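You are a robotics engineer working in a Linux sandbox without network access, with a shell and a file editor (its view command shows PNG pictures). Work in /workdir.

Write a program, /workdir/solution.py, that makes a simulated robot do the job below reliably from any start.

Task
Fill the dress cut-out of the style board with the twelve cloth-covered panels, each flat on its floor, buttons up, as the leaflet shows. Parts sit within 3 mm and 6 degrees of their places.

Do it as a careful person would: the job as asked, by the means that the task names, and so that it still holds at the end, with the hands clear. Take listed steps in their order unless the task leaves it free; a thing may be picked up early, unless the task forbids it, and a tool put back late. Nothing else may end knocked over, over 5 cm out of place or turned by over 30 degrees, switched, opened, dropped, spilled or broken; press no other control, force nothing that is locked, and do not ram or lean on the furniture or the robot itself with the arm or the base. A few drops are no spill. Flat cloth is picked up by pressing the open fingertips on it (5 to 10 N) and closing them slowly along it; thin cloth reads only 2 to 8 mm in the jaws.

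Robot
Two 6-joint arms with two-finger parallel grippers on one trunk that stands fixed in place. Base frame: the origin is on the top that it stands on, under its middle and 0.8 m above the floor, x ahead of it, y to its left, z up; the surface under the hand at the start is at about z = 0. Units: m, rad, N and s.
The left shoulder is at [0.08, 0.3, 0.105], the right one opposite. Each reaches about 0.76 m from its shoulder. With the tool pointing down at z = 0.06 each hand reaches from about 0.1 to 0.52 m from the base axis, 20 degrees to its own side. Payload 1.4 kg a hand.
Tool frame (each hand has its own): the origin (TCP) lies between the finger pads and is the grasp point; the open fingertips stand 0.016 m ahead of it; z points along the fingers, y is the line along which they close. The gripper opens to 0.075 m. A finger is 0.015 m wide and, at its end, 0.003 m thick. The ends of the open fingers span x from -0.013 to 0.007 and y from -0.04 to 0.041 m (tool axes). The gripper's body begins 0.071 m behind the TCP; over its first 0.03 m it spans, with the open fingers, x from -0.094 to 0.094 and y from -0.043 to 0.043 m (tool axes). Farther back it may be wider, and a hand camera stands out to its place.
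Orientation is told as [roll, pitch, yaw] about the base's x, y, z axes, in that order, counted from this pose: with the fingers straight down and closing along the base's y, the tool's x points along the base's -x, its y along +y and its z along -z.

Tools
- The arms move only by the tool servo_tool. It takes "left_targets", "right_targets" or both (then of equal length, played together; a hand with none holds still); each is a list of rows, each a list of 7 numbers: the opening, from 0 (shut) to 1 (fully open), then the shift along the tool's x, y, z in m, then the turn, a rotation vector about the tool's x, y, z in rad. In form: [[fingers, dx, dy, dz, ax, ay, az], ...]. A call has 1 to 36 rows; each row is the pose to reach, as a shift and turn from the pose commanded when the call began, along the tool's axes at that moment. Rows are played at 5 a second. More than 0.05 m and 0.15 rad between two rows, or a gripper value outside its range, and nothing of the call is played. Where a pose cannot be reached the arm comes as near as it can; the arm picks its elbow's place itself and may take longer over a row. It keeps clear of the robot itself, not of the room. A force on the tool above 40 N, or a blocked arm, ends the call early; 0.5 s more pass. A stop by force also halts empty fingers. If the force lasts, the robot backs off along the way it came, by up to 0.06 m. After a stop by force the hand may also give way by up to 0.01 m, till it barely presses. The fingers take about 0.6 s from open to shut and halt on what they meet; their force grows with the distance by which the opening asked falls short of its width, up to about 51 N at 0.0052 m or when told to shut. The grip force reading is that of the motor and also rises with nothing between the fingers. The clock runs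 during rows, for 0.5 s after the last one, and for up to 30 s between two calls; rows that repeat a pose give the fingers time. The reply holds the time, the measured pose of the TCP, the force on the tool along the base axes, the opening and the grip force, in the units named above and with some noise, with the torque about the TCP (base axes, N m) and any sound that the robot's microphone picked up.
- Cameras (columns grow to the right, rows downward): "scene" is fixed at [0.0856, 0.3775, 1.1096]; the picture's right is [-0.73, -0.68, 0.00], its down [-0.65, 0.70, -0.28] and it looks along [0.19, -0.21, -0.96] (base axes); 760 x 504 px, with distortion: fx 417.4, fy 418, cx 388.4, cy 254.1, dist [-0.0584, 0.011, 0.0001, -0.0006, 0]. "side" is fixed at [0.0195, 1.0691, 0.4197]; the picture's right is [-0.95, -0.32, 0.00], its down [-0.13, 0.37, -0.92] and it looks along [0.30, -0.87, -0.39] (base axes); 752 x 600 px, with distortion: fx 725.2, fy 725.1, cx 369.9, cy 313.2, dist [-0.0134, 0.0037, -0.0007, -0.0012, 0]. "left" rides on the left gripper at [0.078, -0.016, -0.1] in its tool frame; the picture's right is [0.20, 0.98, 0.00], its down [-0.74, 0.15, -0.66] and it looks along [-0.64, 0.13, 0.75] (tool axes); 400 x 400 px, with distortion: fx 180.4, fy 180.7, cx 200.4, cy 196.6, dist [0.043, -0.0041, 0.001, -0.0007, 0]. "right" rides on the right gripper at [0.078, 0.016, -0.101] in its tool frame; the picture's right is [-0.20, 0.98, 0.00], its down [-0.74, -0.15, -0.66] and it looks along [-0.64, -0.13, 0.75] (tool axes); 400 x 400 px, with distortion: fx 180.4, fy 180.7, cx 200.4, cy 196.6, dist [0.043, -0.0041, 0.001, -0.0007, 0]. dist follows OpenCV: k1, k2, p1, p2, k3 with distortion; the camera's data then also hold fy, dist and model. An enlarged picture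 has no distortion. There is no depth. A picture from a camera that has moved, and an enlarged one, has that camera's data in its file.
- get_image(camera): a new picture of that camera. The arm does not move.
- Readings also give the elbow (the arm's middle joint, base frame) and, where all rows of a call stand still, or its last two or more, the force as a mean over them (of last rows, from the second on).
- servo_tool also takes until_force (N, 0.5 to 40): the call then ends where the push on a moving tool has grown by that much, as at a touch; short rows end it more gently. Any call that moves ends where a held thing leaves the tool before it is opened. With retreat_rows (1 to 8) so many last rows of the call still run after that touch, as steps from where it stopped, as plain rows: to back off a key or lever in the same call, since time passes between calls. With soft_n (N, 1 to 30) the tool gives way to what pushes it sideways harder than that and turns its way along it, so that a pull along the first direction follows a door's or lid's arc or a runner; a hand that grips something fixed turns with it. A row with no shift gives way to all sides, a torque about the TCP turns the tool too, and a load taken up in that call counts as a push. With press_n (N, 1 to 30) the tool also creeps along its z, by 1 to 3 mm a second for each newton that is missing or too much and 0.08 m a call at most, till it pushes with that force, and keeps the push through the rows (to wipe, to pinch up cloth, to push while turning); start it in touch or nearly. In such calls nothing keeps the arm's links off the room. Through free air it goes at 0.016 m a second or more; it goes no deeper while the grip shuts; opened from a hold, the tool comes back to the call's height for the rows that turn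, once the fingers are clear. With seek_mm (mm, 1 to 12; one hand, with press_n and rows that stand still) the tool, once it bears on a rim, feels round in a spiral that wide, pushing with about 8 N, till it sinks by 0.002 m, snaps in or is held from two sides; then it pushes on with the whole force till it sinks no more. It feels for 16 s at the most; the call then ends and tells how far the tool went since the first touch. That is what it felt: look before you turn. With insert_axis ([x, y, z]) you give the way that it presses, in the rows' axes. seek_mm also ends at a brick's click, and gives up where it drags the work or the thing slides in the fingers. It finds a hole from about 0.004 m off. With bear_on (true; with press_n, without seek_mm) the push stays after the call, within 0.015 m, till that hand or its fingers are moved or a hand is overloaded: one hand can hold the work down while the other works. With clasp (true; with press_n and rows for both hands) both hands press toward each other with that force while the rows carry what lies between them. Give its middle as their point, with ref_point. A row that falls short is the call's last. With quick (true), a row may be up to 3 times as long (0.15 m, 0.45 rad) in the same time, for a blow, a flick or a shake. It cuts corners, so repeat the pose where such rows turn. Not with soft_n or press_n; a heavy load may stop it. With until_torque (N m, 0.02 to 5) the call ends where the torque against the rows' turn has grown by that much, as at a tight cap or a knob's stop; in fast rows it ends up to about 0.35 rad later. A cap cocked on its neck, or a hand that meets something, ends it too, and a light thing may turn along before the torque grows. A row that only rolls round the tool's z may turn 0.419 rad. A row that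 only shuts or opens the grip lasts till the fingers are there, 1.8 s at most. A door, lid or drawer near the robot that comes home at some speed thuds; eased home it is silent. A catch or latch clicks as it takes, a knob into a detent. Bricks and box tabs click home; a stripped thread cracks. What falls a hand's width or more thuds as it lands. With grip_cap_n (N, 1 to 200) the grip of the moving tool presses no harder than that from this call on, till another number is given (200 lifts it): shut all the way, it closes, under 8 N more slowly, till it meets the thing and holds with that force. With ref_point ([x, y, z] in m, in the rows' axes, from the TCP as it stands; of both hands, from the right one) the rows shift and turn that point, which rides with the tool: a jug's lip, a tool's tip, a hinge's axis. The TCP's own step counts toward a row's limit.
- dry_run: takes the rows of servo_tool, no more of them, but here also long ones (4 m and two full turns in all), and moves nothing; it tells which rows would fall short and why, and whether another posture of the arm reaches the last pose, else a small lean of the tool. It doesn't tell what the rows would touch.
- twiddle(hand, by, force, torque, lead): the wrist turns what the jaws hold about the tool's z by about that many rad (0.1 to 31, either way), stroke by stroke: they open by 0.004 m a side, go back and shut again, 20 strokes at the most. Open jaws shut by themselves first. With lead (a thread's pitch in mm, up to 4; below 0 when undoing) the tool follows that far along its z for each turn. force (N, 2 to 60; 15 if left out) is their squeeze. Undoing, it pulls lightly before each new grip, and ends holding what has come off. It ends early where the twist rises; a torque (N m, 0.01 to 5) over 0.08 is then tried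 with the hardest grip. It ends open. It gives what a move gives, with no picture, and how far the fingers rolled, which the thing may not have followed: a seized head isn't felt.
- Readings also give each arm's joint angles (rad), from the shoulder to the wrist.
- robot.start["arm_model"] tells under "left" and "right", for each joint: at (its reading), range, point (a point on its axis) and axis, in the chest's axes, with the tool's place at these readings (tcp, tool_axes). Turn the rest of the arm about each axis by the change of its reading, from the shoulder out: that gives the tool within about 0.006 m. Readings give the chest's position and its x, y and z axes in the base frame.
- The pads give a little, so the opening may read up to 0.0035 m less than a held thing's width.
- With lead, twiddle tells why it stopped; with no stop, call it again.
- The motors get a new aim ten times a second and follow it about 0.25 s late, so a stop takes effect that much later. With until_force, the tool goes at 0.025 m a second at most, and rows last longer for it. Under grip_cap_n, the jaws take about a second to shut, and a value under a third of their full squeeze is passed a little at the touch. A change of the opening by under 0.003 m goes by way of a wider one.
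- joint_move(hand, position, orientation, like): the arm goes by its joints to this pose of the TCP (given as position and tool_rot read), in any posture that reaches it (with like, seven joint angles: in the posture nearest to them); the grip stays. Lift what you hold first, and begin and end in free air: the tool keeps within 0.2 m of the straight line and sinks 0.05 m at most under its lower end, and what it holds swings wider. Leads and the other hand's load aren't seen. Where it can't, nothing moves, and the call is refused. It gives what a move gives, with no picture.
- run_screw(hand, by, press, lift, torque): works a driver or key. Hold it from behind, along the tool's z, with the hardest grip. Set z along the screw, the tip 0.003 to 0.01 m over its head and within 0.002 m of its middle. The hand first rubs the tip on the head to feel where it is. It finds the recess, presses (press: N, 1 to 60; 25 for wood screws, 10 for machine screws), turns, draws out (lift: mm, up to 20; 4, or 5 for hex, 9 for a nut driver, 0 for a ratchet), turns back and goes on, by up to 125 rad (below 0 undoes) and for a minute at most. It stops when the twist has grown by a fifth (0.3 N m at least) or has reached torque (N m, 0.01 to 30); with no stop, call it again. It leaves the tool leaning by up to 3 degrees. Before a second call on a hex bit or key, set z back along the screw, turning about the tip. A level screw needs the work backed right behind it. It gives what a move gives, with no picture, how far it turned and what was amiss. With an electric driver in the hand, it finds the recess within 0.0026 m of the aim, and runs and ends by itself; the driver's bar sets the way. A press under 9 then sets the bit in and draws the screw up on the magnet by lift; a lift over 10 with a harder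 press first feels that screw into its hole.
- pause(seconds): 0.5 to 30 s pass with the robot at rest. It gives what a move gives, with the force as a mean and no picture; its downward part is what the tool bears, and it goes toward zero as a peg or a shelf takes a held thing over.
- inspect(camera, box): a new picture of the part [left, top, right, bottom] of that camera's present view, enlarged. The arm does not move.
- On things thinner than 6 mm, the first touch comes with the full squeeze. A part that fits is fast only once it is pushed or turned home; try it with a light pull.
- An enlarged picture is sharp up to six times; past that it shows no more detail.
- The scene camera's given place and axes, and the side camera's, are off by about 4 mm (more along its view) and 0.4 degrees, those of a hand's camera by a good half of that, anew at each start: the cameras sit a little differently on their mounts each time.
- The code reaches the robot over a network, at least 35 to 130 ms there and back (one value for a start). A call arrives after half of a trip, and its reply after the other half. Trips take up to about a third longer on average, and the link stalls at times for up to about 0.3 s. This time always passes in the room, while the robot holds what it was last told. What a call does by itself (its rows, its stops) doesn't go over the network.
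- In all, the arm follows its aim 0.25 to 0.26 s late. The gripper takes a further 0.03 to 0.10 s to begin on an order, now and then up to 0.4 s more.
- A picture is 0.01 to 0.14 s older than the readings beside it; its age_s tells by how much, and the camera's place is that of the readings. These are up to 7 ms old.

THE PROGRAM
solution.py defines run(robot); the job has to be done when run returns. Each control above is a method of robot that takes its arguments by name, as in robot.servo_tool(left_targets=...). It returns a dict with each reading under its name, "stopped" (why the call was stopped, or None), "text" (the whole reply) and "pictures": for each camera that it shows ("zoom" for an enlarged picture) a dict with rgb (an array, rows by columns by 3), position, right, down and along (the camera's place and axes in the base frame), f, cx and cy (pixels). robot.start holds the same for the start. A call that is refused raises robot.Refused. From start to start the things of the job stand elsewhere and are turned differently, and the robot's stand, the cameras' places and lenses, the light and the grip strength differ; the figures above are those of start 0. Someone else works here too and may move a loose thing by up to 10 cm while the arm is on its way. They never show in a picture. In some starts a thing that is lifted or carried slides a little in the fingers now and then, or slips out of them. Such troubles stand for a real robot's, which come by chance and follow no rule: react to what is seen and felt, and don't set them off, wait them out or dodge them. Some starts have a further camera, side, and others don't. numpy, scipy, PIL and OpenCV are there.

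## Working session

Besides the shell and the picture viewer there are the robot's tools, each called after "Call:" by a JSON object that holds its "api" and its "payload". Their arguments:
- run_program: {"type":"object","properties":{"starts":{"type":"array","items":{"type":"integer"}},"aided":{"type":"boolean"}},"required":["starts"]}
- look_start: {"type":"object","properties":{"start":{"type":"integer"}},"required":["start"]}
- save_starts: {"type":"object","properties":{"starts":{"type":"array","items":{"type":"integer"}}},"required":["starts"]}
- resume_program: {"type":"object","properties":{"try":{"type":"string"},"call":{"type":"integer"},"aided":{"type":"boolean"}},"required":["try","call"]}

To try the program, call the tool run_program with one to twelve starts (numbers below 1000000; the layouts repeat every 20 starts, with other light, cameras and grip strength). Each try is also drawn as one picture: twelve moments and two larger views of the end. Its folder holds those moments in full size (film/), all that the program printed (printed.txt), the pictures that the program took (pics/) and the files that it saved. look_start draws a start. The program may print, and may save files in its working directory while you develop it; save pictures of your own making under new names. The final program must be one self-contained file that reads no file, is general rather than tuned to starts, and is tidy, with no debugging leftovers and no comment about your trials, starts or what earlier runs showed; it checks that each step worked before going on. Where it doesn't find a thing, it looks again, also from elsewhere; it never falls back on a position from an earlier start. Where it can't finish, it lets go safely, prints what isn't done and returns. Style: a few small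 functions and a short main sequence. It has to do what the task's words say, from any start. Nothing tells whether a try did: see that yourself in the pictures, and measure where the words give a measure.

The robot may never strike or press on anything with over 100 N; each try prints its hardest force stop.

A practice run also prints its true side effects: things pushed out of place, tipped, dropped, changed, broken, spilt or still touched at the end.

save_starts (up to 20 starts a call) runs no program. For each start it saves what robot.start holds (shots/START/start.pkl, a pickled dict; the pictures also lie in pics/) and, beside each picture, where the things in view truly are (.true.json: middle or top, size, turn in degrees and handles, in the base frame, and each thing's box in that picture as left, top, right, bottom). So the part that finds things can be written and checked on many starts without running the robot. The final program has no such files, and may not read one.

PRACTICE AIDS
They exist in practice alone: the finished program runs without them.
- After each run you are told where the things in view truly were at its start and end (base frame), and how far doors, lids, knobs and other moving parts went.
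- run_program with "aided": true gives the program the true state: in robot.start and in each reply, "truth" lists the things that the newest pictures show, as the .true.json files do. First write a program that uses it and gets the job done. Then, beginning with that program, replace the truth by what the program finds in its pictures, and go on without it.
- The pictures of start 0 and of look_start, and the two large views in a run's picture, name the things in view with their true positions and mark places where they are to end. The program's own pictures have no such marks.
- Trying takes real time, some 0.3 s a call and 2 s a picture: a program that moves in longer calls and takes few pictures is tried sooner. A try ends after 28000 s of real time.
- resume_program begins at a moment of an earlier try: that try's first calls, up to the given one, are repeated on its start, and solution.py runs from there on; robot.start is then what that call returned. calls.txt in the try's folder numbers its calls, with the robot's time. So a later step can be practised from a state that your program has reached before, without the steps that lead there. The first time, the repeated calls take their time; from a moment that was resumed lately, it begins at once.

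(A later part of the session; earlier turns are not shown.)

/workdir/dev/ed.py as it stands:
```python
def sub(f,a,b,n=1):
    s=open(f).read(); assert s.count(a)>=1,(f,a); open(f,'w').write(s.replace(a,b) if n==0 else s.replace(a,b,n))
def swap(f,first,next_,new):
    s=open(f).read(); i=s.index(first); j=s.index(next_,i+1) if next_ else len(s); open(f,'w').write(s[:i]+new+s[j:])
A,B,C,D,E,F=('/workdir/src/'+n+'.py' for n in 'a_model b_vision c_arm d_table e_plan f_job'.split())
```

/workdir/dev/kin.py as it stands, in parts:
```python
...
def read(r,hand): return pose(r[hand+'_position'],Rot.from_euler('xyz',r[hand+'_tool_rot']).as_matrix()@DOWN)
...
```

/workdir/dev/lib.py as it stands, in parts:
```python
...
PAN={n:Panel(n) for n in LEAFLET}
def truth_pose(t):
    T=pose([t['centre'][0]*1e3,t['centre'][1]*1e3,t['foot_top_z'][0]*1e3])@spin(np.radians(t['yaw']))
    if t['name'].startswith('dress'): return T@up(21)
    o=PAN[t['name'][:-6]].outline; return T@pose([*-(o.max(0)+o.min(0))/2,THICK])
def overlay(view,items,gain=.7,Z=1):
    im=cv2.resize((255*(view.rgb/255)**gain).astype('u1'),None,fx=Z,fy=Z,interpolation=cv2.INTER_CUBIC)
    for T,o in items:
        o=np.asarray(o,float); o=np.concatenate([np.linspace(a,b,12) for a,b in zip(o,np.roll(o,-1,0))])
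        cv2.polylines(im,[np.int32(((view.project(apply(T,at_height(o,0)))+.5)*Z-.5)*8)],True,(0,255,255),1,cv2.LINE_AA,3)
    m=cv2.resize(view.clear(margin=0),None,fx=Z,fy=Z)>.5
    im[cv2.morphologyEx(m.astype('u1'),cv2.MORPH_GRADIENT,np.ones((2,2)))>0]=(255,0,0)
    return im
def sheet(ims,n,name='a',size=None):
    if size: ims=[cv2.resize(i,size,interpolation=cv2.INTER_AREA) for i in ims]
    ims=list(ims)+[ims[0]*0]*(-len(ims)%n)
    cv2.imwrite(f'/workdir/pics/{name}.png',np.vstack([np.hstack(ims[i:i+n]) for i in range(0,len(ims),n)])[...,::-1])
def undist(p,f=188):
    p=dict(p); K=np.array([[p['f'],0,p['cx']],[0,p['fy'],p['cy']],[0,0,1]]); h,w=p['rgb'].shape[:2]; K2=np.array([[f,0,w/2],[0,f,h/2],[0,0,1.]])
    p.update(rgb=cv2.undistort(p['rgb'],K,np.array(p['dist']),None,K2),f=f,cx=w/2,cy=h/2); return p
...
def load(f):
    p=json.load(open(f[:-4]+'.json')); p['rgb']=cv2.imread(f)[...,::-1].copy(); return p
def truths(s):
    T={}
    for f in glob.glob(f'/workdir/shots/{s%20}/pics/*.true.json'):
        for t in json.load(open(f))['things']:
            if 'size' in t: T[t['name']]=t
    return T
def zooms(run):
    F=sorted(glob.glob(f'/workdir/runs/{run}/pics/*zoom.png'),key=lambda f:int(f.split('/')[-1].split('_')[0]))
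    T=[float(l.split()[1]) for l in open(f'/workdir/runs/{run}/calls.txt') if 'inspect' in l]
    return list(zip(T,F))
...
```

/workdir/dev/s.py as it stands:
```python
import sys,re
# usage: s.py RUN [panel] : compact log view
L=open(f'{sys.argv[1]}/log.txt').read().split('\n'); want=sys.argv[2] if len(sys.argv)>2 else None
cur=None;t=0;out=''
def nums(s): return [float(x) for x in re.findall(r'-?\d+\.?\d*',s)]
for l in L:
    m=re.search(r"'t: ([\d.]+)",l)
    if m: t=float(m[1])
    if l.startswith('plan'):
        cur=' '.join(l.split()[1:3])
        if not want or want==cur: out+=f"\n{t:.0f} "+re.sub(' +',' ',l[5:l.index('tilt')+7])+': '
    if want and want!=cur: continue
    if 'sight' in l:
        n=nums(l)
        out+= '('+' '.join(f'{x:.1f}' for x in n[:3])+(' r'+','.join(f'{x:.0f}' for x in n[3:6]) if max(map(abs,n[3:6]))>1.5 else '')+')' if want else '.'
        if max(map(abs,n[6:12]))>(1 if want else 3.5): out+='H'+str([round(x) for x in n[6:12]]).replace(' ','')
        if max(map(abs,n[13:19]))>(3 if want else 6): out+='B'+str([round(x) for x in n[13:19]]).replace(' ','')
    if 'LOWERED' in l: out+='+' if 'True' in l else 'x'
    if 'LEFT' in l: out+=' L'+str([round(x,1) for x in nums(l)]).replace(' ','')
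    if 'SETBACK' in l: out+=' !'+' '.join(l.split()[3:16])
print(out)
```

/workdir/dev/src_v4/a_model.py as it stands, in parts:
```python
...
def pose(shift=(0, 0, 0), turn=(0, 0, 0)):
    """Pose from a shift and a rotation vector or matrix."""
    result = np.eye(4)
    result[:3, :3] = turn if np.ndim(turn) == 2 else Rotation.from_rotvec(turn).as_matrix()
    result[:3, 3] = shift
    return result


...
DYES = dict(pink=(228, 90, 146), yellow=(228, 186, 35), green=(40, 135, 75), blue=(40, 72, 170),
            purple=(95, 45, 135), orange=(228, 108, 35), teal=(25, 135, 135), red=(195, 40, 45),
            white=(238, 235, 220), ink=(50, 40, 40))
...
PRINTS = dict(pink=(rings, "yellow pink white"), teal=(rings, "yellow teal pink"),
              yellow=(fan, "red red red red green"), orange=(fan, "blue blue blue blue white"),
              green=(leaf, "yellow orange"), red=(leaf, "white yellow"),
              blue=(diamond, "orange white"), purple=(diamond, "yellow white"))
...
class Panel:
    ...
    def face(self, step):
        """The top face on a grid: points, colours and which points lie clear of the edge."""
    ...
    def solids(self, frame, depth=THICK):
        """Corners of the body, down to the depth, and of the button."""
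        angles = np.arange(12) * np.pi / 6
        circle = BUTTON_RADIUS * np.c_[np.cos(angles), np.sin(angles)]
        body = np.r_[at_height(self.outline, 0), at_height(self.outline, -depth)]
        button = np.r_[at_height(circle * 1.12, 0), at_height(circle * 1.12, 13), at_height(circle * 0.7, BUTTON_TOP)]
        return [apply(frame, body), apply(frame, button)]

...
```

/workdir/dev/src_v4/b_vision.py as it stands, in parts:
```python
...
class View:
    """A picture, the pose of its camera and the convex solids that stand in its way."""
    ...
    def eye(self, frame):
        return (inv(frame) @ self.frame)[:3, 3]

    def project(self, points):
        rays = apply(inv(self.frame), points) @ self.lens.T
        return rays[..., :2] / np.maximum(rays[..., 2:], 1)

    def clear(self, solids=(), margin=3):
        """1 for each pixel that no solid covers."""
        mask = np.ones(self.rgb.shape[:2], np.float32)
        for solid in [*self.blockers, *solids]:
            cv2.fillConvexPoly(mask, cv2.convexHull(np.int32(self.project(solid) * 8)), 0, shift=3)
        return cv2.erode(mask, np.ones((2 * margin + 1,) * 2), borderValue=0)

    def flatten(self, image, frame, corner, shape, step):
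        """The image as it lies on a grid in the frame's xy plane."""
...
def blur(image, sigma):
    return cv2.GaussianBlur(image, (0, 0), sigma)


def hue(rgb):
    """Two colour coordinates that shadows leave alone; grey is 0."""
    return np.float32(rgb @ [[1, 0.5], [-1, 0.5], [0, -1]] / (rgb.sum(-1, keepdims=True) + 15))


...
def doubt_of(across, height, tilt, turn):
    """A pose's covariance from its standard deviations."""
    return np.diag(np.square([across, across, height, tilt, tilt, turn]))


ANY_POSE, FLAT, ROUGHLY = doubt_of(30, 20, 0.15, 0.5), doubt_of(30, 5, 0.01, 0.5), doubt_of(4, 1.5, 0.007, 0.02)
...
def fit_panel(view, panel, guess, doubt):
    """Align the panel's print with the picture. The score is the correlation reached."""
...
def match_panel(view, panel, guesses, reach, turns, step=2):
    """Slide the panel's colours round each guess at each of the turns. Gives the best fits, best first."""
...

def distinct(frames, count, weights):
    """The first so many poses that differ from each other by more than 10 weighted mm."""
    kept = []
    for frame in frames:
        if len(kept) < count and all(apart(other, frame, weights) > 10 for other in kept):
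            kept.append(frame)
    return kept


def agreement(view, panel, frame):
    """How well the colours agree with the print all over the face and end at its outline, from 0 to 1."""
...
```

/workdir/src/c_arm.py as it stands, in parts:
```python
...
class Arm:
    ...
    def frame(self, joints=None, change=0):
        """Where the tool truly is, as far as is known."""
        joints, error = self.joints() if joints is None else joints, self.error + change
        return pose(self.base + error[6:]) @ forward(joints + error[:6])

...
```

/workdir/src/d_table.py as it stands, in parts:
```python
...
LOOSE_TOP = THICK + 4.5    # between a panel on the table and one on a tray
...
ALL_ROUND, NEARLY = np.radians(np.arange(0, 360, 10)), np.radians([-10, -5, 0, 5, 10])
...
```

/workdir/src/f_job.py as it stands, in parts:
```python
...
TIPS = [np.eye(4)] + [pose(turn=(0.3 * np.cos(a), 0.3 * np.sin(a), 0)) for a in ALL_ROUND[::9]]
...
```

View /workdir/pics/a.png

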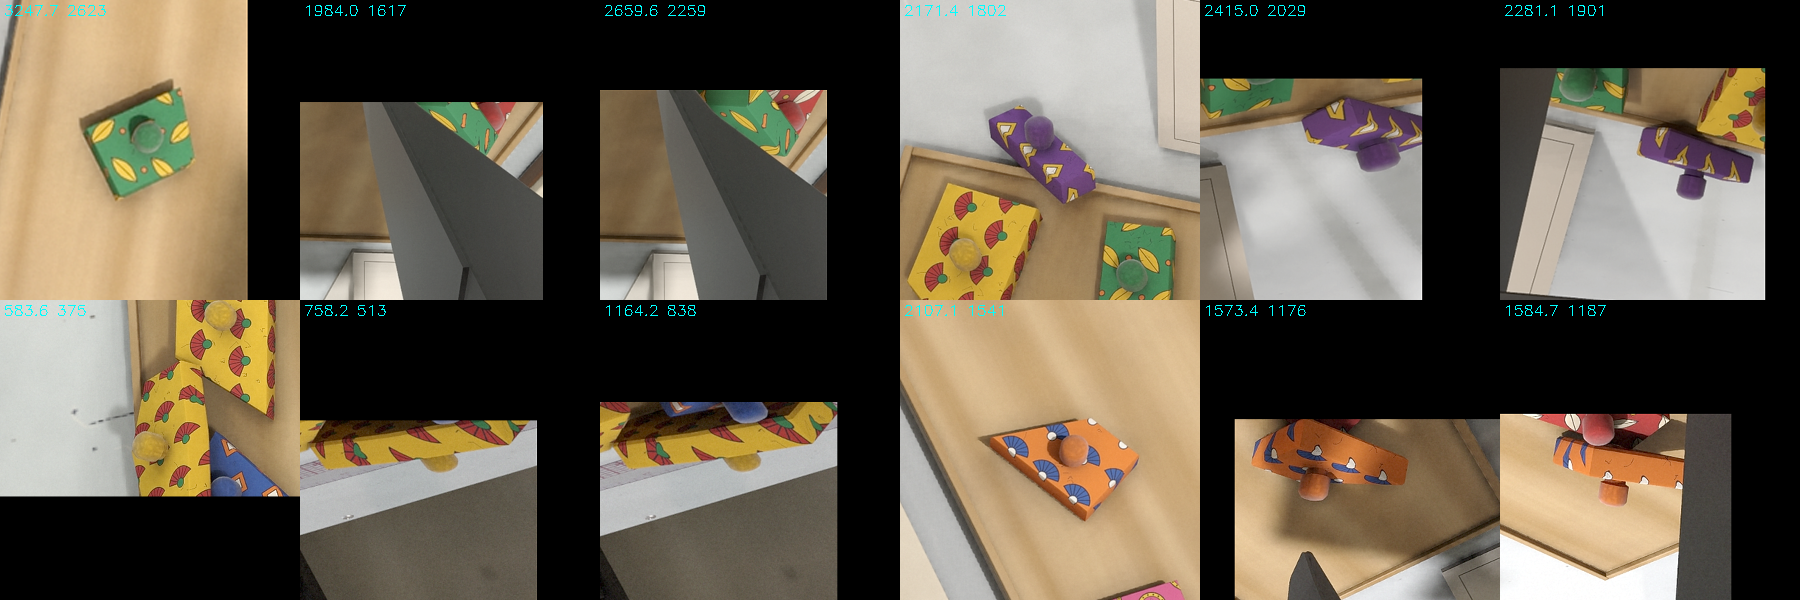

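```bash
cd /workdir; grep -h "stopped" runs/01[1-9]*/printed.txt runs/02[0-3]*/printed.txt | cut -d: -f2- | cut -c1-130 | sed 's/[0-9.]\+/N/g' | sort | uniq -c | sort -rn | head; python3 dev/s.py runs/024_start2 | cut -c1-150 | head -24;  python3 dev/s.py runs/024_start9 | cut -c1-170 | head -40
```

```text
      8  the left arm stopped: stopped in row N (left hand): the force on the tool passed its limit at N N (the readings are from after 
      4  the right arm stopped: stopped in row N (right hand): the arm was blocked (forearm on something outside); the commanded pose is n
      3  the left arm stopped: stopped in row N (left hand): the force on the tool passed its limit at N N (the readings are from after t
      1  the right arm stopped: stopped in row N (right hand): the arm was blocked (forearm on something outside); the commanded pose is 
      1  the left arm stopped: stopped in row N (left hand): the held thing left the tool; the commanded pose is now the measured one

82 pink bodice right [ 95. -55.] tilt 22: .
150 pink bodice left seat tilt 8 : ....+ L[-0.0,0.5,0.2,0.0,0.0,0.0]
199 yellow bodice left seat tilt 16: ....+ L[-0.3,-0.3,0.1,0.0,0.0,0.0]
242 green sleeve right [ 95. -55.] tilt 16:  !the right arm stopped: INJECTED drop at [0.3614, -0.0932, 0.1015] !it can't be found !it can't be found 
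864 green sleeve left seat tilt 0 :  !it isn't where it was !it can't be found !it can't be found !it can't be found
1468 blue sleeve left seat tilt 16:  !the left arm stopped: INJECTED drop at [0.4877, 0.0723, 0.1034]
1520 blue sleeve left seat tilt 16: ....+ L[0.8,0.3,0.1,-0.1,-0.1,-0.1]
1574 purple waistband left [-95. -55.] tilt 39:  !the left arm stopped: INJECTED drop at [0.5124, 0.3714, 0.099] !it can't be found !it can't be found
2842 orange peplum right [ 95. -55.] tilt 16: .
2874 orange peplum left seat tilt 8 : ....+ L[-0.7,0.5,-0.3,-0.2,-0.0,0.1]
2924 teal peplum left seat tilt 0 : ....+ L[0.3,-0.1,-0.1,-0.0,0.1,-0.3]
2964 blue gore left seat tilt 22: ....+ L[2.6,-0.8,-0.1,-0.1,-0.1,-0.3]
3007 green gore left seat tilt 8 : ......+ L[0.7,1.3,-0.3,-0.3,0.0,0.0]
3050 red gore left seat tilt 16: .....+ L[0.2,-0.1,-0.0,-0.1,-0.0,0.1]
3091 yellow flounce left seat tilt 8 : ....+ L[0.6,0.5,-0.1,0.0,0.1,-0.2]
3133 pink flounce left seat tilt 8 : ... !the left arm stopped: INJECTED drop at [0.2648, 0.0618, 0.0614]
3187 pink flounce left seat tilt 8 : ....+ L[-0.8,-0.1,0.4,0.1,-0.0,0.2]

75 pink bodice right [ 95. -55.] tilt 22:  !the right arm stopped: INJECTED drop at [0.5486, -0.2268, 0.0882]
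143 pink bodice right [ 95. -55.] tilt 22:  !it doesn't show between the fingers
163 pink bodice right [ 95. -55.] tilt 22:  !it isn't where it was
174 pink bodice right [ 95. -55.] tilt 22: .
204 pink bodice left seat tilt 8 : .. !the left arm stopped: INJECTED drop at [0.4735, 0.2333, 0.0681]
260 pink bodice left seat tilt 8 : ....+ L[1.2,-0.4,0.1,0.1,-0.0,0.2]
300 yellow bodice left seat tilt 8 :  !the left arm stopped: INJECTED drop at [0.3249, 0.6041, 0.0905]
331 yellow bodice left seat tilt 8 :  !the left arm stopped: INJECTED drop at [0.4384, 0.46, 0.0962] !it can't be found !it can't be found !it can't be found !it can't be
1609 green sleeve left seat tilt 16: ....+ L[0.2,0.5,0.3,0.0,-0.2,0.4]
1659 blue sleeve left seat tilt 16:  !it isn't where it was
1725 blue sleeve left seat tilt 16:  !it isn't where it was
1811 blue sleeve left seat tilt 16:  !it isn't where it was
1895 blue sleeve left seat tilt 16:  !it isn't where it was
1977 blue sleeve left seat tilt 16:  !it isn't where it was
2061 blue sleeve left seat tilt 16:  !it isn't where it was
2149 blue sleeve left seat tilt 16:  !it isn't where it was
2244 blue sleeve left seat tilt 16:  !it isn't where it was
2282 purple waistband left [-95. -55.] tilt 48: ..
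2326 purple waistband left seat tilt 8 : .....+ L[0.2,-0.2,-0.1,-0.1,0.0,0.1]
2364 orange peplum right [ 95. -55.] tilt 22:  !the right arm stopped: INJECTED drop at [0.3721, 0.0306, 0.1097]
2406 orange peplum left seat tilt 8 :  !the left arm stopped: INJECTED drop at [0.3805, 0.2306, 0.1035]
2468 orange peplum left seat tilt 8 :  !it isn't where it was
2499 orange peplum left seat tilt 0 :  !it isn't where it was
2508 orange peplum left seat tilt 0 : ....+ L[1.6,0.6,-0.2,-0.2,0.0,0.2]
2543 teal peplum left seat tilt 0 : ....+ L[0.7,0.4,-0.1,0.1,0.0,-0.2]
2584 blue gore left seat tilt 8 : ....+ L[0.2,-0.2,-0.1,-0.1,-0.1,0.1]
2624 green gore left seat tilt 8 : ....+ L[-0.0,0.4,-0.3,-0.2,-0.0,0.0]
2664 red gore left seat tilt 22: .. !the left arm stopped: INJECTED drop at [0.2777, 0.201, 0.0604]
2716 red gore left seat tilt 0 : .....+ L[-0.1,0.3,-0.1,-0.1,0.1,-0.2]
2775 yellow flounce left seat tilt 16: ....+ L[1.5,0.6,0.1,-0.0,-0.0,0.0]
2818 pink flounce left seat tilt 0 : ....+ L[0.3,0.0,0.3,0.1,0.0,0.0]
```

```bash
cd /workdir; grep -l "left the tool" runs/*/printed.txt; cat > dev/t26.py <<'E'
from lib import *
import lib
lib.log=lambda *a:None
cases=[('024_start2','green sleeve',(386,-118,30),262,480),('024_start2','purple waistband',(555,376,25),1600,1750),('024_start9','yellow bodice',(411,526,35),355,600),('024_start5','orange peplum',(365,-4,30),640,900)]
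ims=[]
for run,n,P,t0,t1 in cases:
    pn=PAN[n]; P=np.array(P,float); over=None; close=[]
    for t,f in zooms(run):
        if t0<t<t1:
            p=json.load(open(f[:-4]+'.json'))
            if p['position'][2]>.4:
                v=View(load(f)); u=v.project(P)
                if p['f']<800: over=over or v
                else: close.append((norm(u-(380,250)),v))
    v=min(close,key=lambda c:c[0])[1]
    tiles=[pose((x,y,LOOSE_TOP)) for x in (200,600) for y in (-280,120,520)]
    S=distinct(match_panel(over,pn,tiles,280,ALL_ROUND,3),6,(.3,.3,0,0,0,0)); d=[norm(s[:2,3]-P[:2]) for s in S]
    print(n,np.round(d)); spot_=S[np.argmin(d)]
    for name,tips in (('flat',[np.eye(4)]),('.3x4',TIPS[1:]),('.45x6',[pose(turn=(.45*np.cos(a),.45*np.sin(a),0)) for a in ALL_ROUND[::6]])):
      for doubt in (ANY_POSE,doubt_of(30,20,.4,.5)):
        tt=time.time(); R=[]
        for fr in distinct(match_panel(v,pn,[spot_@t for t in tips],36,ALL_ROUND),4,(1,1,1,30,30,30)):
            fr,_,sc=fit_panel(v,pn,fr,doubt); R.append((sc*agreement(v,pn,fr),sc,fr))
        print('   ',name,f'{time.time()-tt:.1f}s',' | '.join(f'{a:.2f} {b:.2f} {fr[:2,2]} z{fr[2,3]:.0f}' for a,b,fr in R))
    fr=max(R,key=lambda r:r[0])[2]; v.blockers=pn.solids(fr)[1:]; ims.append(overlay(v,[(fr,pn.outline)]))
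sheet(ims,2)
E
python3 dev/t26.py
```

```text
runs/014_start100/printed.txt
green sleeve [538. 443. 608. 123. 530. 711.]
    flat 0.6s 0.00 0.35 [-0.1  -0.08] z15 | 0.00 0.38 [-0.07 -0.1 ] z12 | 0.00 0.23 [ 0.09 -0.02] z16 | 0.00 0.24 [-0.02  0.02] z20
    flat 0.5s 0.00 0.44 [-0.34 -0.34] z28 | 0.00 0.43 [-0.18 -0.28] z21 | 0.00 0.28 [ 0.26 -0.  ] z21 | 0.00 0.24 [ 0.08 -0.24] z15
    .3x4 1.0s 0.00 0.43 [-0.32 -0.33] z24 | 0.00 0.31 [-0.24  0.12] z11 | 0.00 0.30 [0.1  0.32] z17 | 0.00 0.42 [-0.2  -0.29] z23
    .3x4 1.0s 0.00 0.44 [-0.34 -0.36] z29 | 0.00 0.43 [-0.37 -0.31] z29 | 0.00 0.39 [0.12 0.58] z28 | 0.00 0.43 [-0.22 -0.33] z27
    .45x6 1.3s 0.00 0.38 [-0.12  0.5 ] z18 | 0.00 0.44 [-0.33 -0.36] z27 | 0.00 0.41 [0.26 0.48] z29 | 0.00 0.38 [-0.44 -0.16] z23
    .45x6 1.3s 0.00 0.41 [-0.06  0.62] z25 | 0.00 0.45 [-0.33 -0.37] z29 | 0.00 0.43 [0.2  0.58] z33 | 0.00 0.43 [-0.38 -0.31] z30
purple waistband [575. 451. 778. 336. 646. 741.]
    flat 0.2s 0.00 0.00 [0. 0.] z20 | 0.00 0.00 [0. 0.] z20 | 0.00 0.00 [0. 0.] z20 | 0.00 0.00 [0. 0.] z20
    flat 0.2s 0.00 0.00 [0. 0.] z20 | 0.00 0.00 [0. 0.] z20 | 0.00 0.00 [0. 0.] z20 | 0.00 0.00 [0. 0.] z20
    .3x4 0.7s 0.00 0.00 [0.  0.3] z9 | 0.00 0.00 [0.  0.3] z7 | 0.00 0.00 [0.  0.3] z6 | 0.00 0.00 [0.  0.3] z5
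    .3x4 0.7s 0.00 0.00 [0.  0.3] z9 | 0.00 0.00 [0.  0.3] z7 | 0.00 0.00 [0.  0.3] z6 | 0.00 0.00 [0.  0.3] z5
    .45x6 1.0s 0.00 0.00 [0.   0.43] z4 | 0.00 0.00 [0.   0.43] z1 | 0.00 0.00 [0.   0.43] z-1 | 0.00 0.00 [0.   0.43] z-2
    .45x6 1.0s 0.00 0.00 [0.   0.43] z4 | 0.00 0.00 [0.   0.43] z1 | 0.00 0.00 [0.   0.43] z-1 | 0.00 0.00 [0.   0.43] z-2
yellow bodice [ 85. 666. 768. 147. 716. 742.]
    flat 0.7s 0.31 0.61 [-0.02  0.02] z13 | 0.09 0.35 [ 0.   -0.01] z19 | 0.10 0.31 [ 0.02 -0.17] z32 | 0.09 0.27 [ 0.15 -0.06] z22
    flat 0.7s 0.31 0.61 [-0.02  0.02] z14 | 0.09 0.35 [ 0.02 -0.02] z19 | 0.12 0.34 [ 0.14 -0.25] z35 | 0.12 0.32 [ 0.23 -0.13] z24
    .3x4 1.4s 0.31 0.61 [-0.06  0.02] z9 | 0.31 0.61 [0.01 0.02] z16 | 0.30 0.60 [-0.02 -0.02] z7 | 0.32 0.62 [-0.02  0.05] z18
    .3x4 1.3s 0.31 0.61 [-0.03  0.02] z13 | 0.31 0.61 [-0.01  0.02] z14 | 0.31 0.61 [-0.02  0.02] z13 | 0.32 0.61 [-0.02  0.03] z14
    .45x6 1.6s 0.31 0.61 [-0.09  0.04] z11 | 0.28 0.57 [-0.16 -0.05] z2 | 0.22 0.50 [-0.04 -0.36] z-6 | 0.21 0.48 [ 0.11 -0.16] z-6
    .45x6 1.5s 0.32 0.62 [-0.02  0.03] z13 | 0.31 0.61 [-0.03  0.02] z12 | 0.31 0.61 [-0.02  0.01] z12 | 0.24 0.52 [-0.   -0.02] z5
orange peplum [532. 465. 187. 467. 630. 149.]
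    flat 0.7s 0.00 0.18 [-0.04  0.02] z22 | 0.00 0.40 [-0.1   0.02] z23 | 0.00 0.34 [-0.04 -0.02] z23 | 0.00 0.17 [-0.05 -0.  ] z23
    flat 0.7s 0.00 0.18 [-0.09  0.07] z21 | 0.00 0.41 [-0.25  0.  ] z23 | 0.00 0.34 [-0.1  -0.04] z23 | 0.00 0.17 [-0.11 -0.08] z23
    .3x4 1.4s 0.00 0.20 [-0.04  0.31] z24 | 0.00 0.36 [-0.03 -0.33] z26 | 0.00 0.18 [0.24 0.02] z23 | 0.00 0.34 [0.19 0.02] z26
    .3x4 1.1s 0.00 0.20 [-0.14  0.33] z24 | 0.00 0.36 [-0.05 -0.34] z26 | 0.00 0.18 [0.13 0.07] z23 | 0.00 0.34 [0.05 0.01] z26
    .45x6 1.6s 0.00 0.22 [-0.05  0.42] z27 | 0.00 0.20 [0.34 0.21] z24 | 0.00 0.33 [ 0.27 -0.29] z26 | 0.00 0.18 [-0.37  0.23] z22
    .45x6 1.6s 0.00 0.21 [-0.14  0.4 ] z25 | 0.00 0.19 [0.25 0.17] z23 | 0.00 0.35 [ 0.17 -0.34] z28 | 0.00 0.19 [-0.34  0.27] z22
```

View /workdir/pics/a.png

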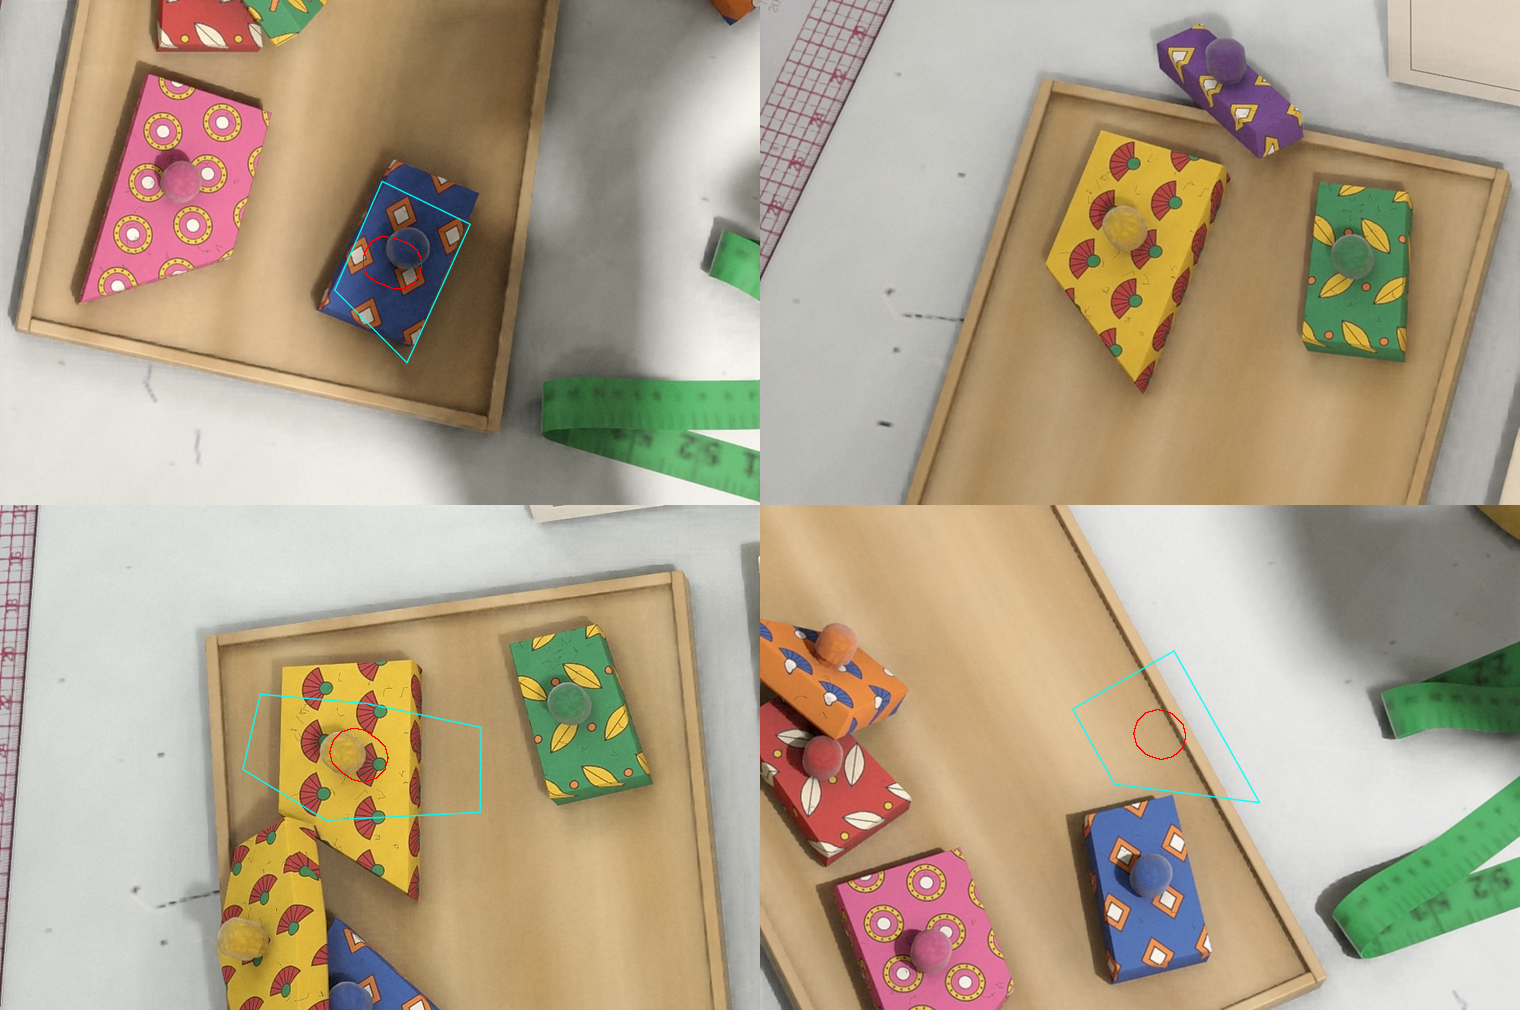

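```bash
cd /workdir/dev; python3 - <<'E'
from ed import *
sub(B,"def distinct(",'''def patches(view, panel, frame, reach, step=4):
    """The places round the frame where the panel's two main dyes show together, the clearest first."""
    share, colours = 1, hue(view.rgb)
    for dye in (panel.colour, PRINTS[panel.colour][1].split()[0]):
        likeness = np.exp(-norm(colours - hue(np.array(DYES[dye])), axis=2) ** 2 / 0.03) * view.clear()
        share = np.square(share) * blur(view.flatten(likeness, frame, (-reach, -reach), [2 * reach / step] * 2, step), 3)
    peaks = np.argwhere((share == cv2.dilate(share, np.ones((15, 15)))) & (share > 0.01 * share.max()))
    return [frame @ pose((*(peak[::-1] * step - reach), 0)) for peak in sorted(peaks, key=lambda p: -share[tuple(p)])]


def distinct(''')
E
cd ..; python3 - <<'E'
s=open('dev/t26.py').read()
s=s.replace("S=distinct(match_panel(over,pn,tiles,280,ALL_ROUND,3),6,(.3,.3,0,0,0,0))","S=patches(over,pn,pose((400,120,LOOSE_TOP)),680)[:6]")
s=s.replace("('.45x6',","('.6x8',[pose(turn=(.6*np.cos(a),.6*np.sin(a),0)) for a in np.arange(8)*np.pi/4]),('.45x6',")
open('dev/t26.py','w').write(s)
E
python3 dev/t26.py
```

```text
green sleeve [436.   6. 193. 545. 373. 225.]
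    flat 0.4s 0.00 0.26 [-0.01  0.02] z20 | 0.00 0.00 [0. 0.] z20 | 0.00 0.00 [0. 0.] z20 | 0.00 0.05 [0.   0.02] z21
    flat 0.4s 0.00 0.26 [-0.01  0.12] z19 | 0.00 0.00 [0. 0.] z20 | 0.00 0.00 [0. 0.] z20 | 0.00 0.05 [0.   0.07] z21
    .3x4 1.0s 0.00 0.26 [0.01 0.31] z22 | 0.00 0.21 [0.29 0.03] z22 | 0.00 0.27 [-0.3  -0.01] z17 | 0.00 0.00 [0.  0.3] z13
    .3x4 1.1s 0.00 0.26 [0.11 0.41] z23 | 0.00 0.21 [0.28 0.16] z23 | 0.00 0.28 [-0.34 -0.15] z16 | 0.00 0.00 [0.  0.3] z13
    .6x8 2.1s 0.00 0.29 [0.05 0.56] z26 | 0.00 0.34 [0.45 0.47] z30 | 0.00 0.15 [-0.42  0.36] z18 | 0.00 0.14 [-0.55 -0.02] z14
    .6x8 1.9s 0.00 0.29 [0.24 0.58] z28 | 0.17 0.39 [0.44 0.58] z32 | 0.00 0.11 [-0.53  0.23] z18 | 0.00 0.20 [-0.53 -0.19] z15
    .45x6 1.4s 0.00 0.27 [0.03 0.45] z24 | 0.00 0.15 [-0.38  0.2 ] z18 | 0.00 0.20 [0.4  0.28] z25 | 0.00 0.00 [0.   0.43] z12
    .45x6 1.4s 0.00 0.27 [0.17 0.52] z25 | 0.00 0.20 [-0.43  0.13] z18 | 0.00 0.22 [0.43 0.43] z27 | 0.00 0.00 [0.   0.43] z12
purple waistband [ 11. 318. 628. 496. 766. 817.]
    flat 0.5s 0.43 0.61 [0.2  0.13] z16 | 0.19 0.44 [-0.    0.05] z19 | 0.14 0.35 [-0.02 -0.07] z22 | 0.07 0.26 [-0.02 -0.03] z21
    flat 0.5s 0.97 0.98 [ 0.41 -0.02] z8 | 0.19 0.44 [-0.04  0.08] z20 | 0.16 0.40 [ 0.1  -0.23] z20 | 0.07 0.26 [ 0.   -0.06] z20
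    .3x4 0.9s 0.97 0.98 [ 0.41 -0.02] z6 | 0.30 0.54 [0.07 0.22] z19 | 0.32 0.52 [0.34 0.03] z14 | 0.32 0.61 [ 0.43 -0.03] z12
    .3x4 0.9s 0.97 0.98 [ 0.41 -0.02] z5 | 0.97 0.98 [ 0.41 -0.02] z7 | 0.33 0.51 [0.37 0.02] z15 | 0.32 0.62 [ 0.45 -0.04] z13
    .6x8 1.7s 0.97 0.98 [ 0.41 -0.03] z3 | 0.25 0.40 [ 0.47 -0.02] z6 | 0.50 0.67 [0.43 0.31] z-1 | 0.11 0.37 [ 0.33 -0.41] z22
    .6x8 1.8s 0.97 0.98 [ 0.41 -0.03] z3 | 0.28 0.48 [0.38 0.09] z7 | 0.54 0.68 [0.48 0.34] z2 | 0.19 0.44 [ 0.25 -0.33] z21
    .45x6 1.4s 0.97 0.98 [ 0.41 -0.03] z4 | 0.33 0.53 [0.35 0.18] z15 | 0.97 0.98 [ 0.41 -0.02] z6 | 0.26 0.48 [0.09 0.35] z14
    .45x6 1.3s 0.97 0.98 [ 0.41 -0.02] z5 | 0.36 0.58 [0.3  0.13] z15 | 0.97 0.98 [ 0.41 -0.03] z4 | 0.97 0.98 [ 0.41 -0.02] z6
yellow bodice [ 88.  20. 506. 540. 730. 460.]
    flat 0.7s 0.05 0.23 [0.12 0.18] z22 | 0.03 0.20 [0.01 0.14] z17 | 0.03 0.15 [0.05 0.11] z15 | 0.03 0.22 [-0.04 -0.  ] z17
    flat 0.7s 0.10 0.32 [0.09 0.43] z24 | 0.03 0.22 [0.05 0.21] z18 | 0.03 0.17 [0.06 0.28] z17 | 0.03 0.22 [-0.14  0.08] z16
    .3x4 1.3s 0.04 0.20 [0.31 0.01] z12 | 0.11 0.34 [0.09 0.46] z22 | 0.10 0.33 [0.27 0.11] z1 | 0.12 0.40 [0.15 0.27] z25
    .3x4 1.3s 0.03 0.16 [0.3  0.08] z7 | 0.14 0.36 [0.08 0.51] z19 | 0.10 0.34 [0.26 0.16] z-1 | 0.14 0.44 [0.12 0.34] z21
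    .6x8 1.9s 0.19 0.44 [0.06 0.53] z2 | 0.15 0.37 [0.07 0.53] z16 | 0.94 0.97 [0.11 0.55] z30 | 0.17 0.42 [-0.06  0.56] z7
    .6x8 2.3s 0.15 0.41 [0.09 0.45] z13 | 0.14 0.37 [0.07 0.52] z19 | 0.94 0.97 [0.11 0.55] z30 | 0.17 0.42 [-0.07  0.56] z7
    .45x6 1.8s 0.14 0.36 [0.07 0.51] z18 | 0.94 0.97 [0.11 0.55] z30 | 0.15 0.43 [0.11 0.4 ] z19 | 0.04 0.20 [ 0.37 -0.12] z0
    .45x6 1.7s 0.14 0.36 [0.07 0.52] z18 | 0.94 0.97 [0.11 0.55] z30 | 0.15 0.43 [0.11 0.4 ] z22 | 0.04 0.20 [ 0.36 -0.07] z4
orange peplum [178. 132.]
    flat 0.6s 0.00 0.22 [-0.02  0.03] z21 | 0.00 0.40 [-0.1   0.02] z23 | 0.00 0.19 [-0.02  0.03] z19 | 0.00 0.24 [-0.1  -0.04] z19
    flat 0.6s 0.00 0.21 [-0.05  0.1 ] z20 | 0.00 0.41 [-0.24  0.02] z23 | 0.00 0.19 [-0.04  0.07] z18 | 0.00 0.29 [-0.22 -0.22] z21
    .3x4 1.1s 0.00 0.23 [-0.01  0.27] z21 | 0.00 0.28 [-0.14 -0.29] z14 | 0.00 0.26 [0.21 0.08] z28 | 0.00 0.17 [-0.08 -0.2 ] z25
    .3x4 1.2s 0.00 0.22 [-0.04  0.26] z20 | 0.00 0.30 [-0.21 -0.29] z16 | 0.00 0.23 [0.06 0.13] z26 | 0.00 0.21 [-0.12 -0.02] z23
    .6x8 2.2s 0.00 0.31 [0.39 0.43] z42 | 0.00 0.21 [-0.04  0.5 ] z19 | 0.00 0.21 [0.32 0.37] z26 | 0.00 0.37 [0.57 0.02] z39
    .6x8 2.0s 0.00 0.31 [0.38 0.46] z43 | 0.00 0.22 [-0.08  0.37] z19 | 0.00 0.23 [0.13 0.28] z26 | 0.00 0.37 [0.56 0.04] z39
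    .45x6 1.5s 0.00 0.22 [-0.03  0.38] z20 | 0.00 0.24 [0.33 0.25] z28 | 0.00 0.22 [ 0.06 -0.49] z8 | 0.00 0.24 [-0.4  -0.15] z7
    .45x6 1.6s 0.00 0.22 [-0.06  0.31] z20 | 0.00 0.20 [0.1  0.25] z27 | 0.00 0.25 [ 0.07 -0.55] z10 | 0.00 0.25 [-0.44 -0.07] z6
```

View /workdir/pics/a.png

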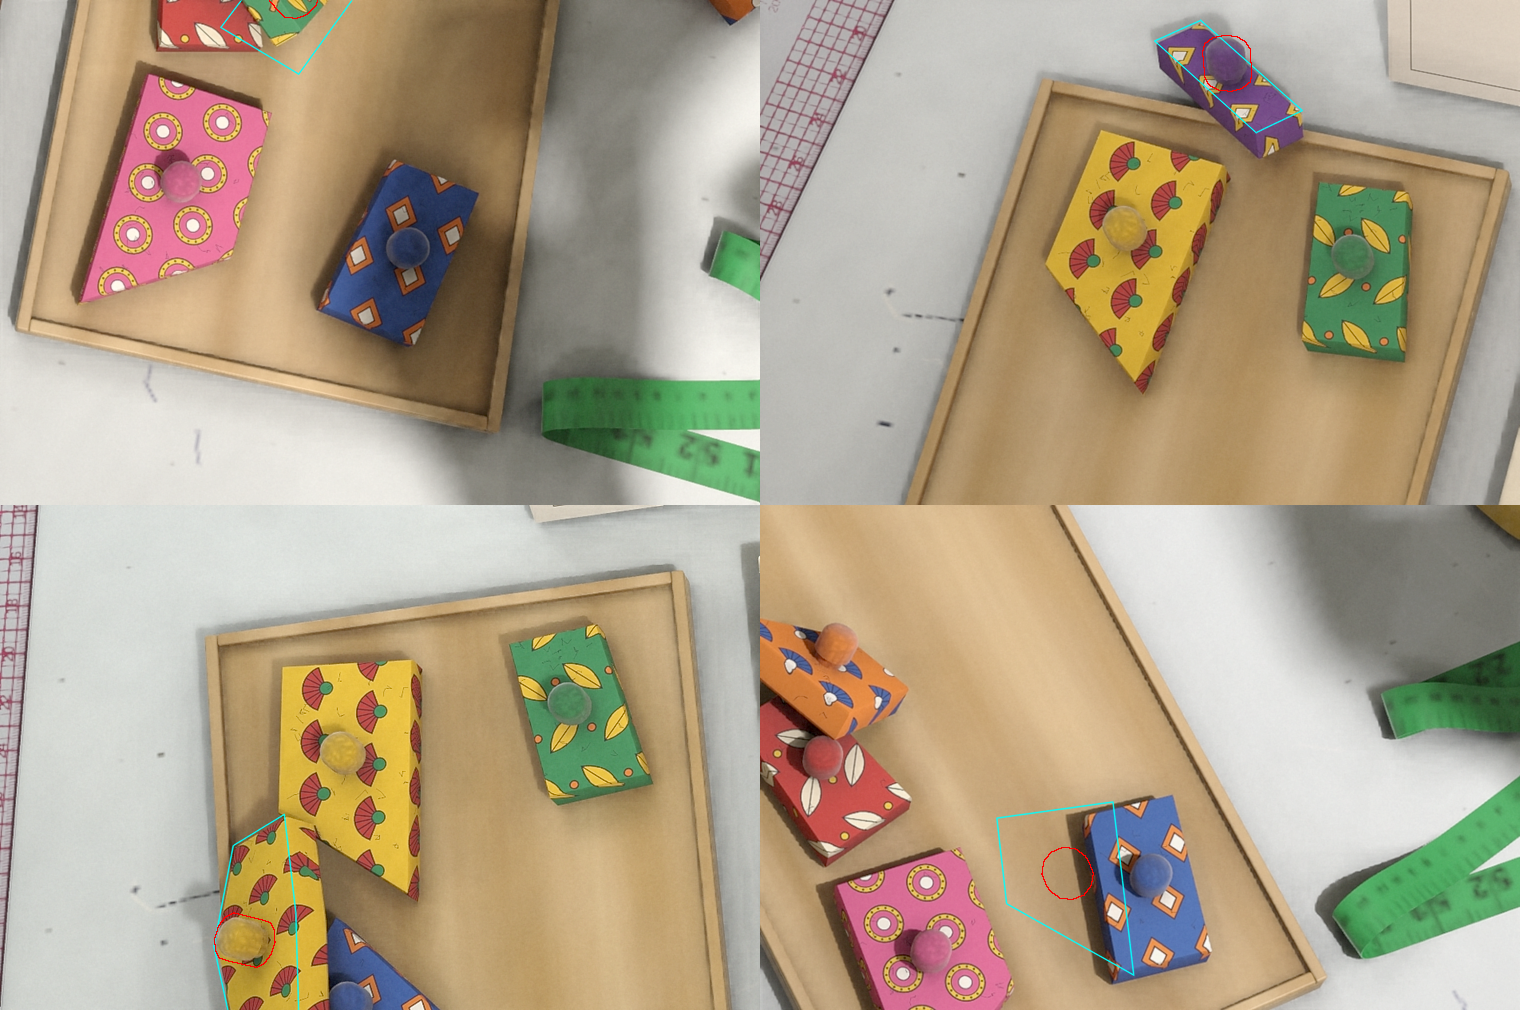

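```bash
cd /workdir; cat > dev/t27.py <<'E'
from lib import *
import os
def patches2(view,panel,frame,reach,mode,s2,step=4):
    _,model,inner=panel.face(2); H=hue(view.rgb)
    ref={0:hue(np.array(DYES[panel.colour])),1:hue(model[inner].mean(0)),2:np.median(hue(blur(model,1))[inner],0)}[mode]
    like=np.exp(-norm(H-ref,axis=2)**2/s2)*view.clear()
    share=blur(view.flatten(like,frame,(-reach,-reach),[2*reach/step]*2,step),3)
    share-=blur(share,8)
    peaks=np.argwhere((share==cv2.dilate(share,np.ones((15,15))))&(share>.01*share.max()))
    return [frame@pose((*(p[::-1]*step-reach),0)) for p in sorted(peaks,key=lambda p:-share[tuple(p)])]
R={}
for s in sorted(map(int,os.listdir('/workdir/shots')))[::2]:
    p=load(f'/workdir/shots/{s}/pics/000_scene.png'); v=View(undist(p,p['f']))
    T={t['name']:t for t in json.load(open(f'/workdir/shots/{s}/pics/000_scene.true.json'))['things']}
    for n,pn in PAN.items():
        if n+' panel' not in T: continue
        P=truth_pose(T[n+' panel'])[:2,3]
        for mode in (0,1,2):
            for s2 in (.015,.03):
                S=patches2(v,pn,pose((400,120,LOOSE_TOP)),680,mode,s2)
                R.setdefault((mode,s2),[]).append((next((i for i,f in enumerate(S) if norm(f[:2,3]-P)<36),99),n))
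for k,v in R.items():
    r=np.array([a for a,_ in v]); from collections import Counter
    print(k,len(r),[(r<i).mean().round(3) for i in (1,2,4,6)],Counter(n.split()[0] for a,n in v if a>=4))
E
python3 dev/t27.py
```

```text
(0, 0.015) 360 [np.float64(0.572), np.float64(0.8), np.float64(0.836), np.float64(0.906)] Counter({'green': 53, 'teal': 3, 'yellow': 2, 'blue': 1})
(0, 0.03) 360 [np.float64(0.528), np.float64(0.761), np.float64(0.842), np.float64(0.931)] Counter({'green': 49, 'teal': 4, 'yellow': 2, 'orange': 1, 'blue': 1})
(1, 0.015) 360 [np.float64(0.542), np.float64(0.856), np.float64(0.953), np.float64(0.964)] Counter({'orange': 4, 'teal': 4, 'green': 4, 'blue': 2, 'yellow': 2, 'pink': 1})
(1, 0.03) 360 [np.float64(0.494), np.float64(0.811), np.float64(0.931), np.float64(0.956)] Counter({'orange': 7, 'red': 4, 'yellow': 4, 'teal': 4, 'blue': 4, 'green': 1, 'pink': 1})
(2, 0.015) 360 [np.float64(0.564), np.float64(0.792), np.float64(0.867), np.float64(0.944)] Counter({'green': 40, 'teal': 4, 'yellow': 2, 'blue': 1, 'pink': 1})
(2, 0.03) 360 [np.float64(0.508), np.float64(0.794), np.float64(0.9), np.float64(0.956)] Counter({'green': 28, 'teal': 4, 'yellow': 2, 'blue': 1, 'pink': 1})
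```

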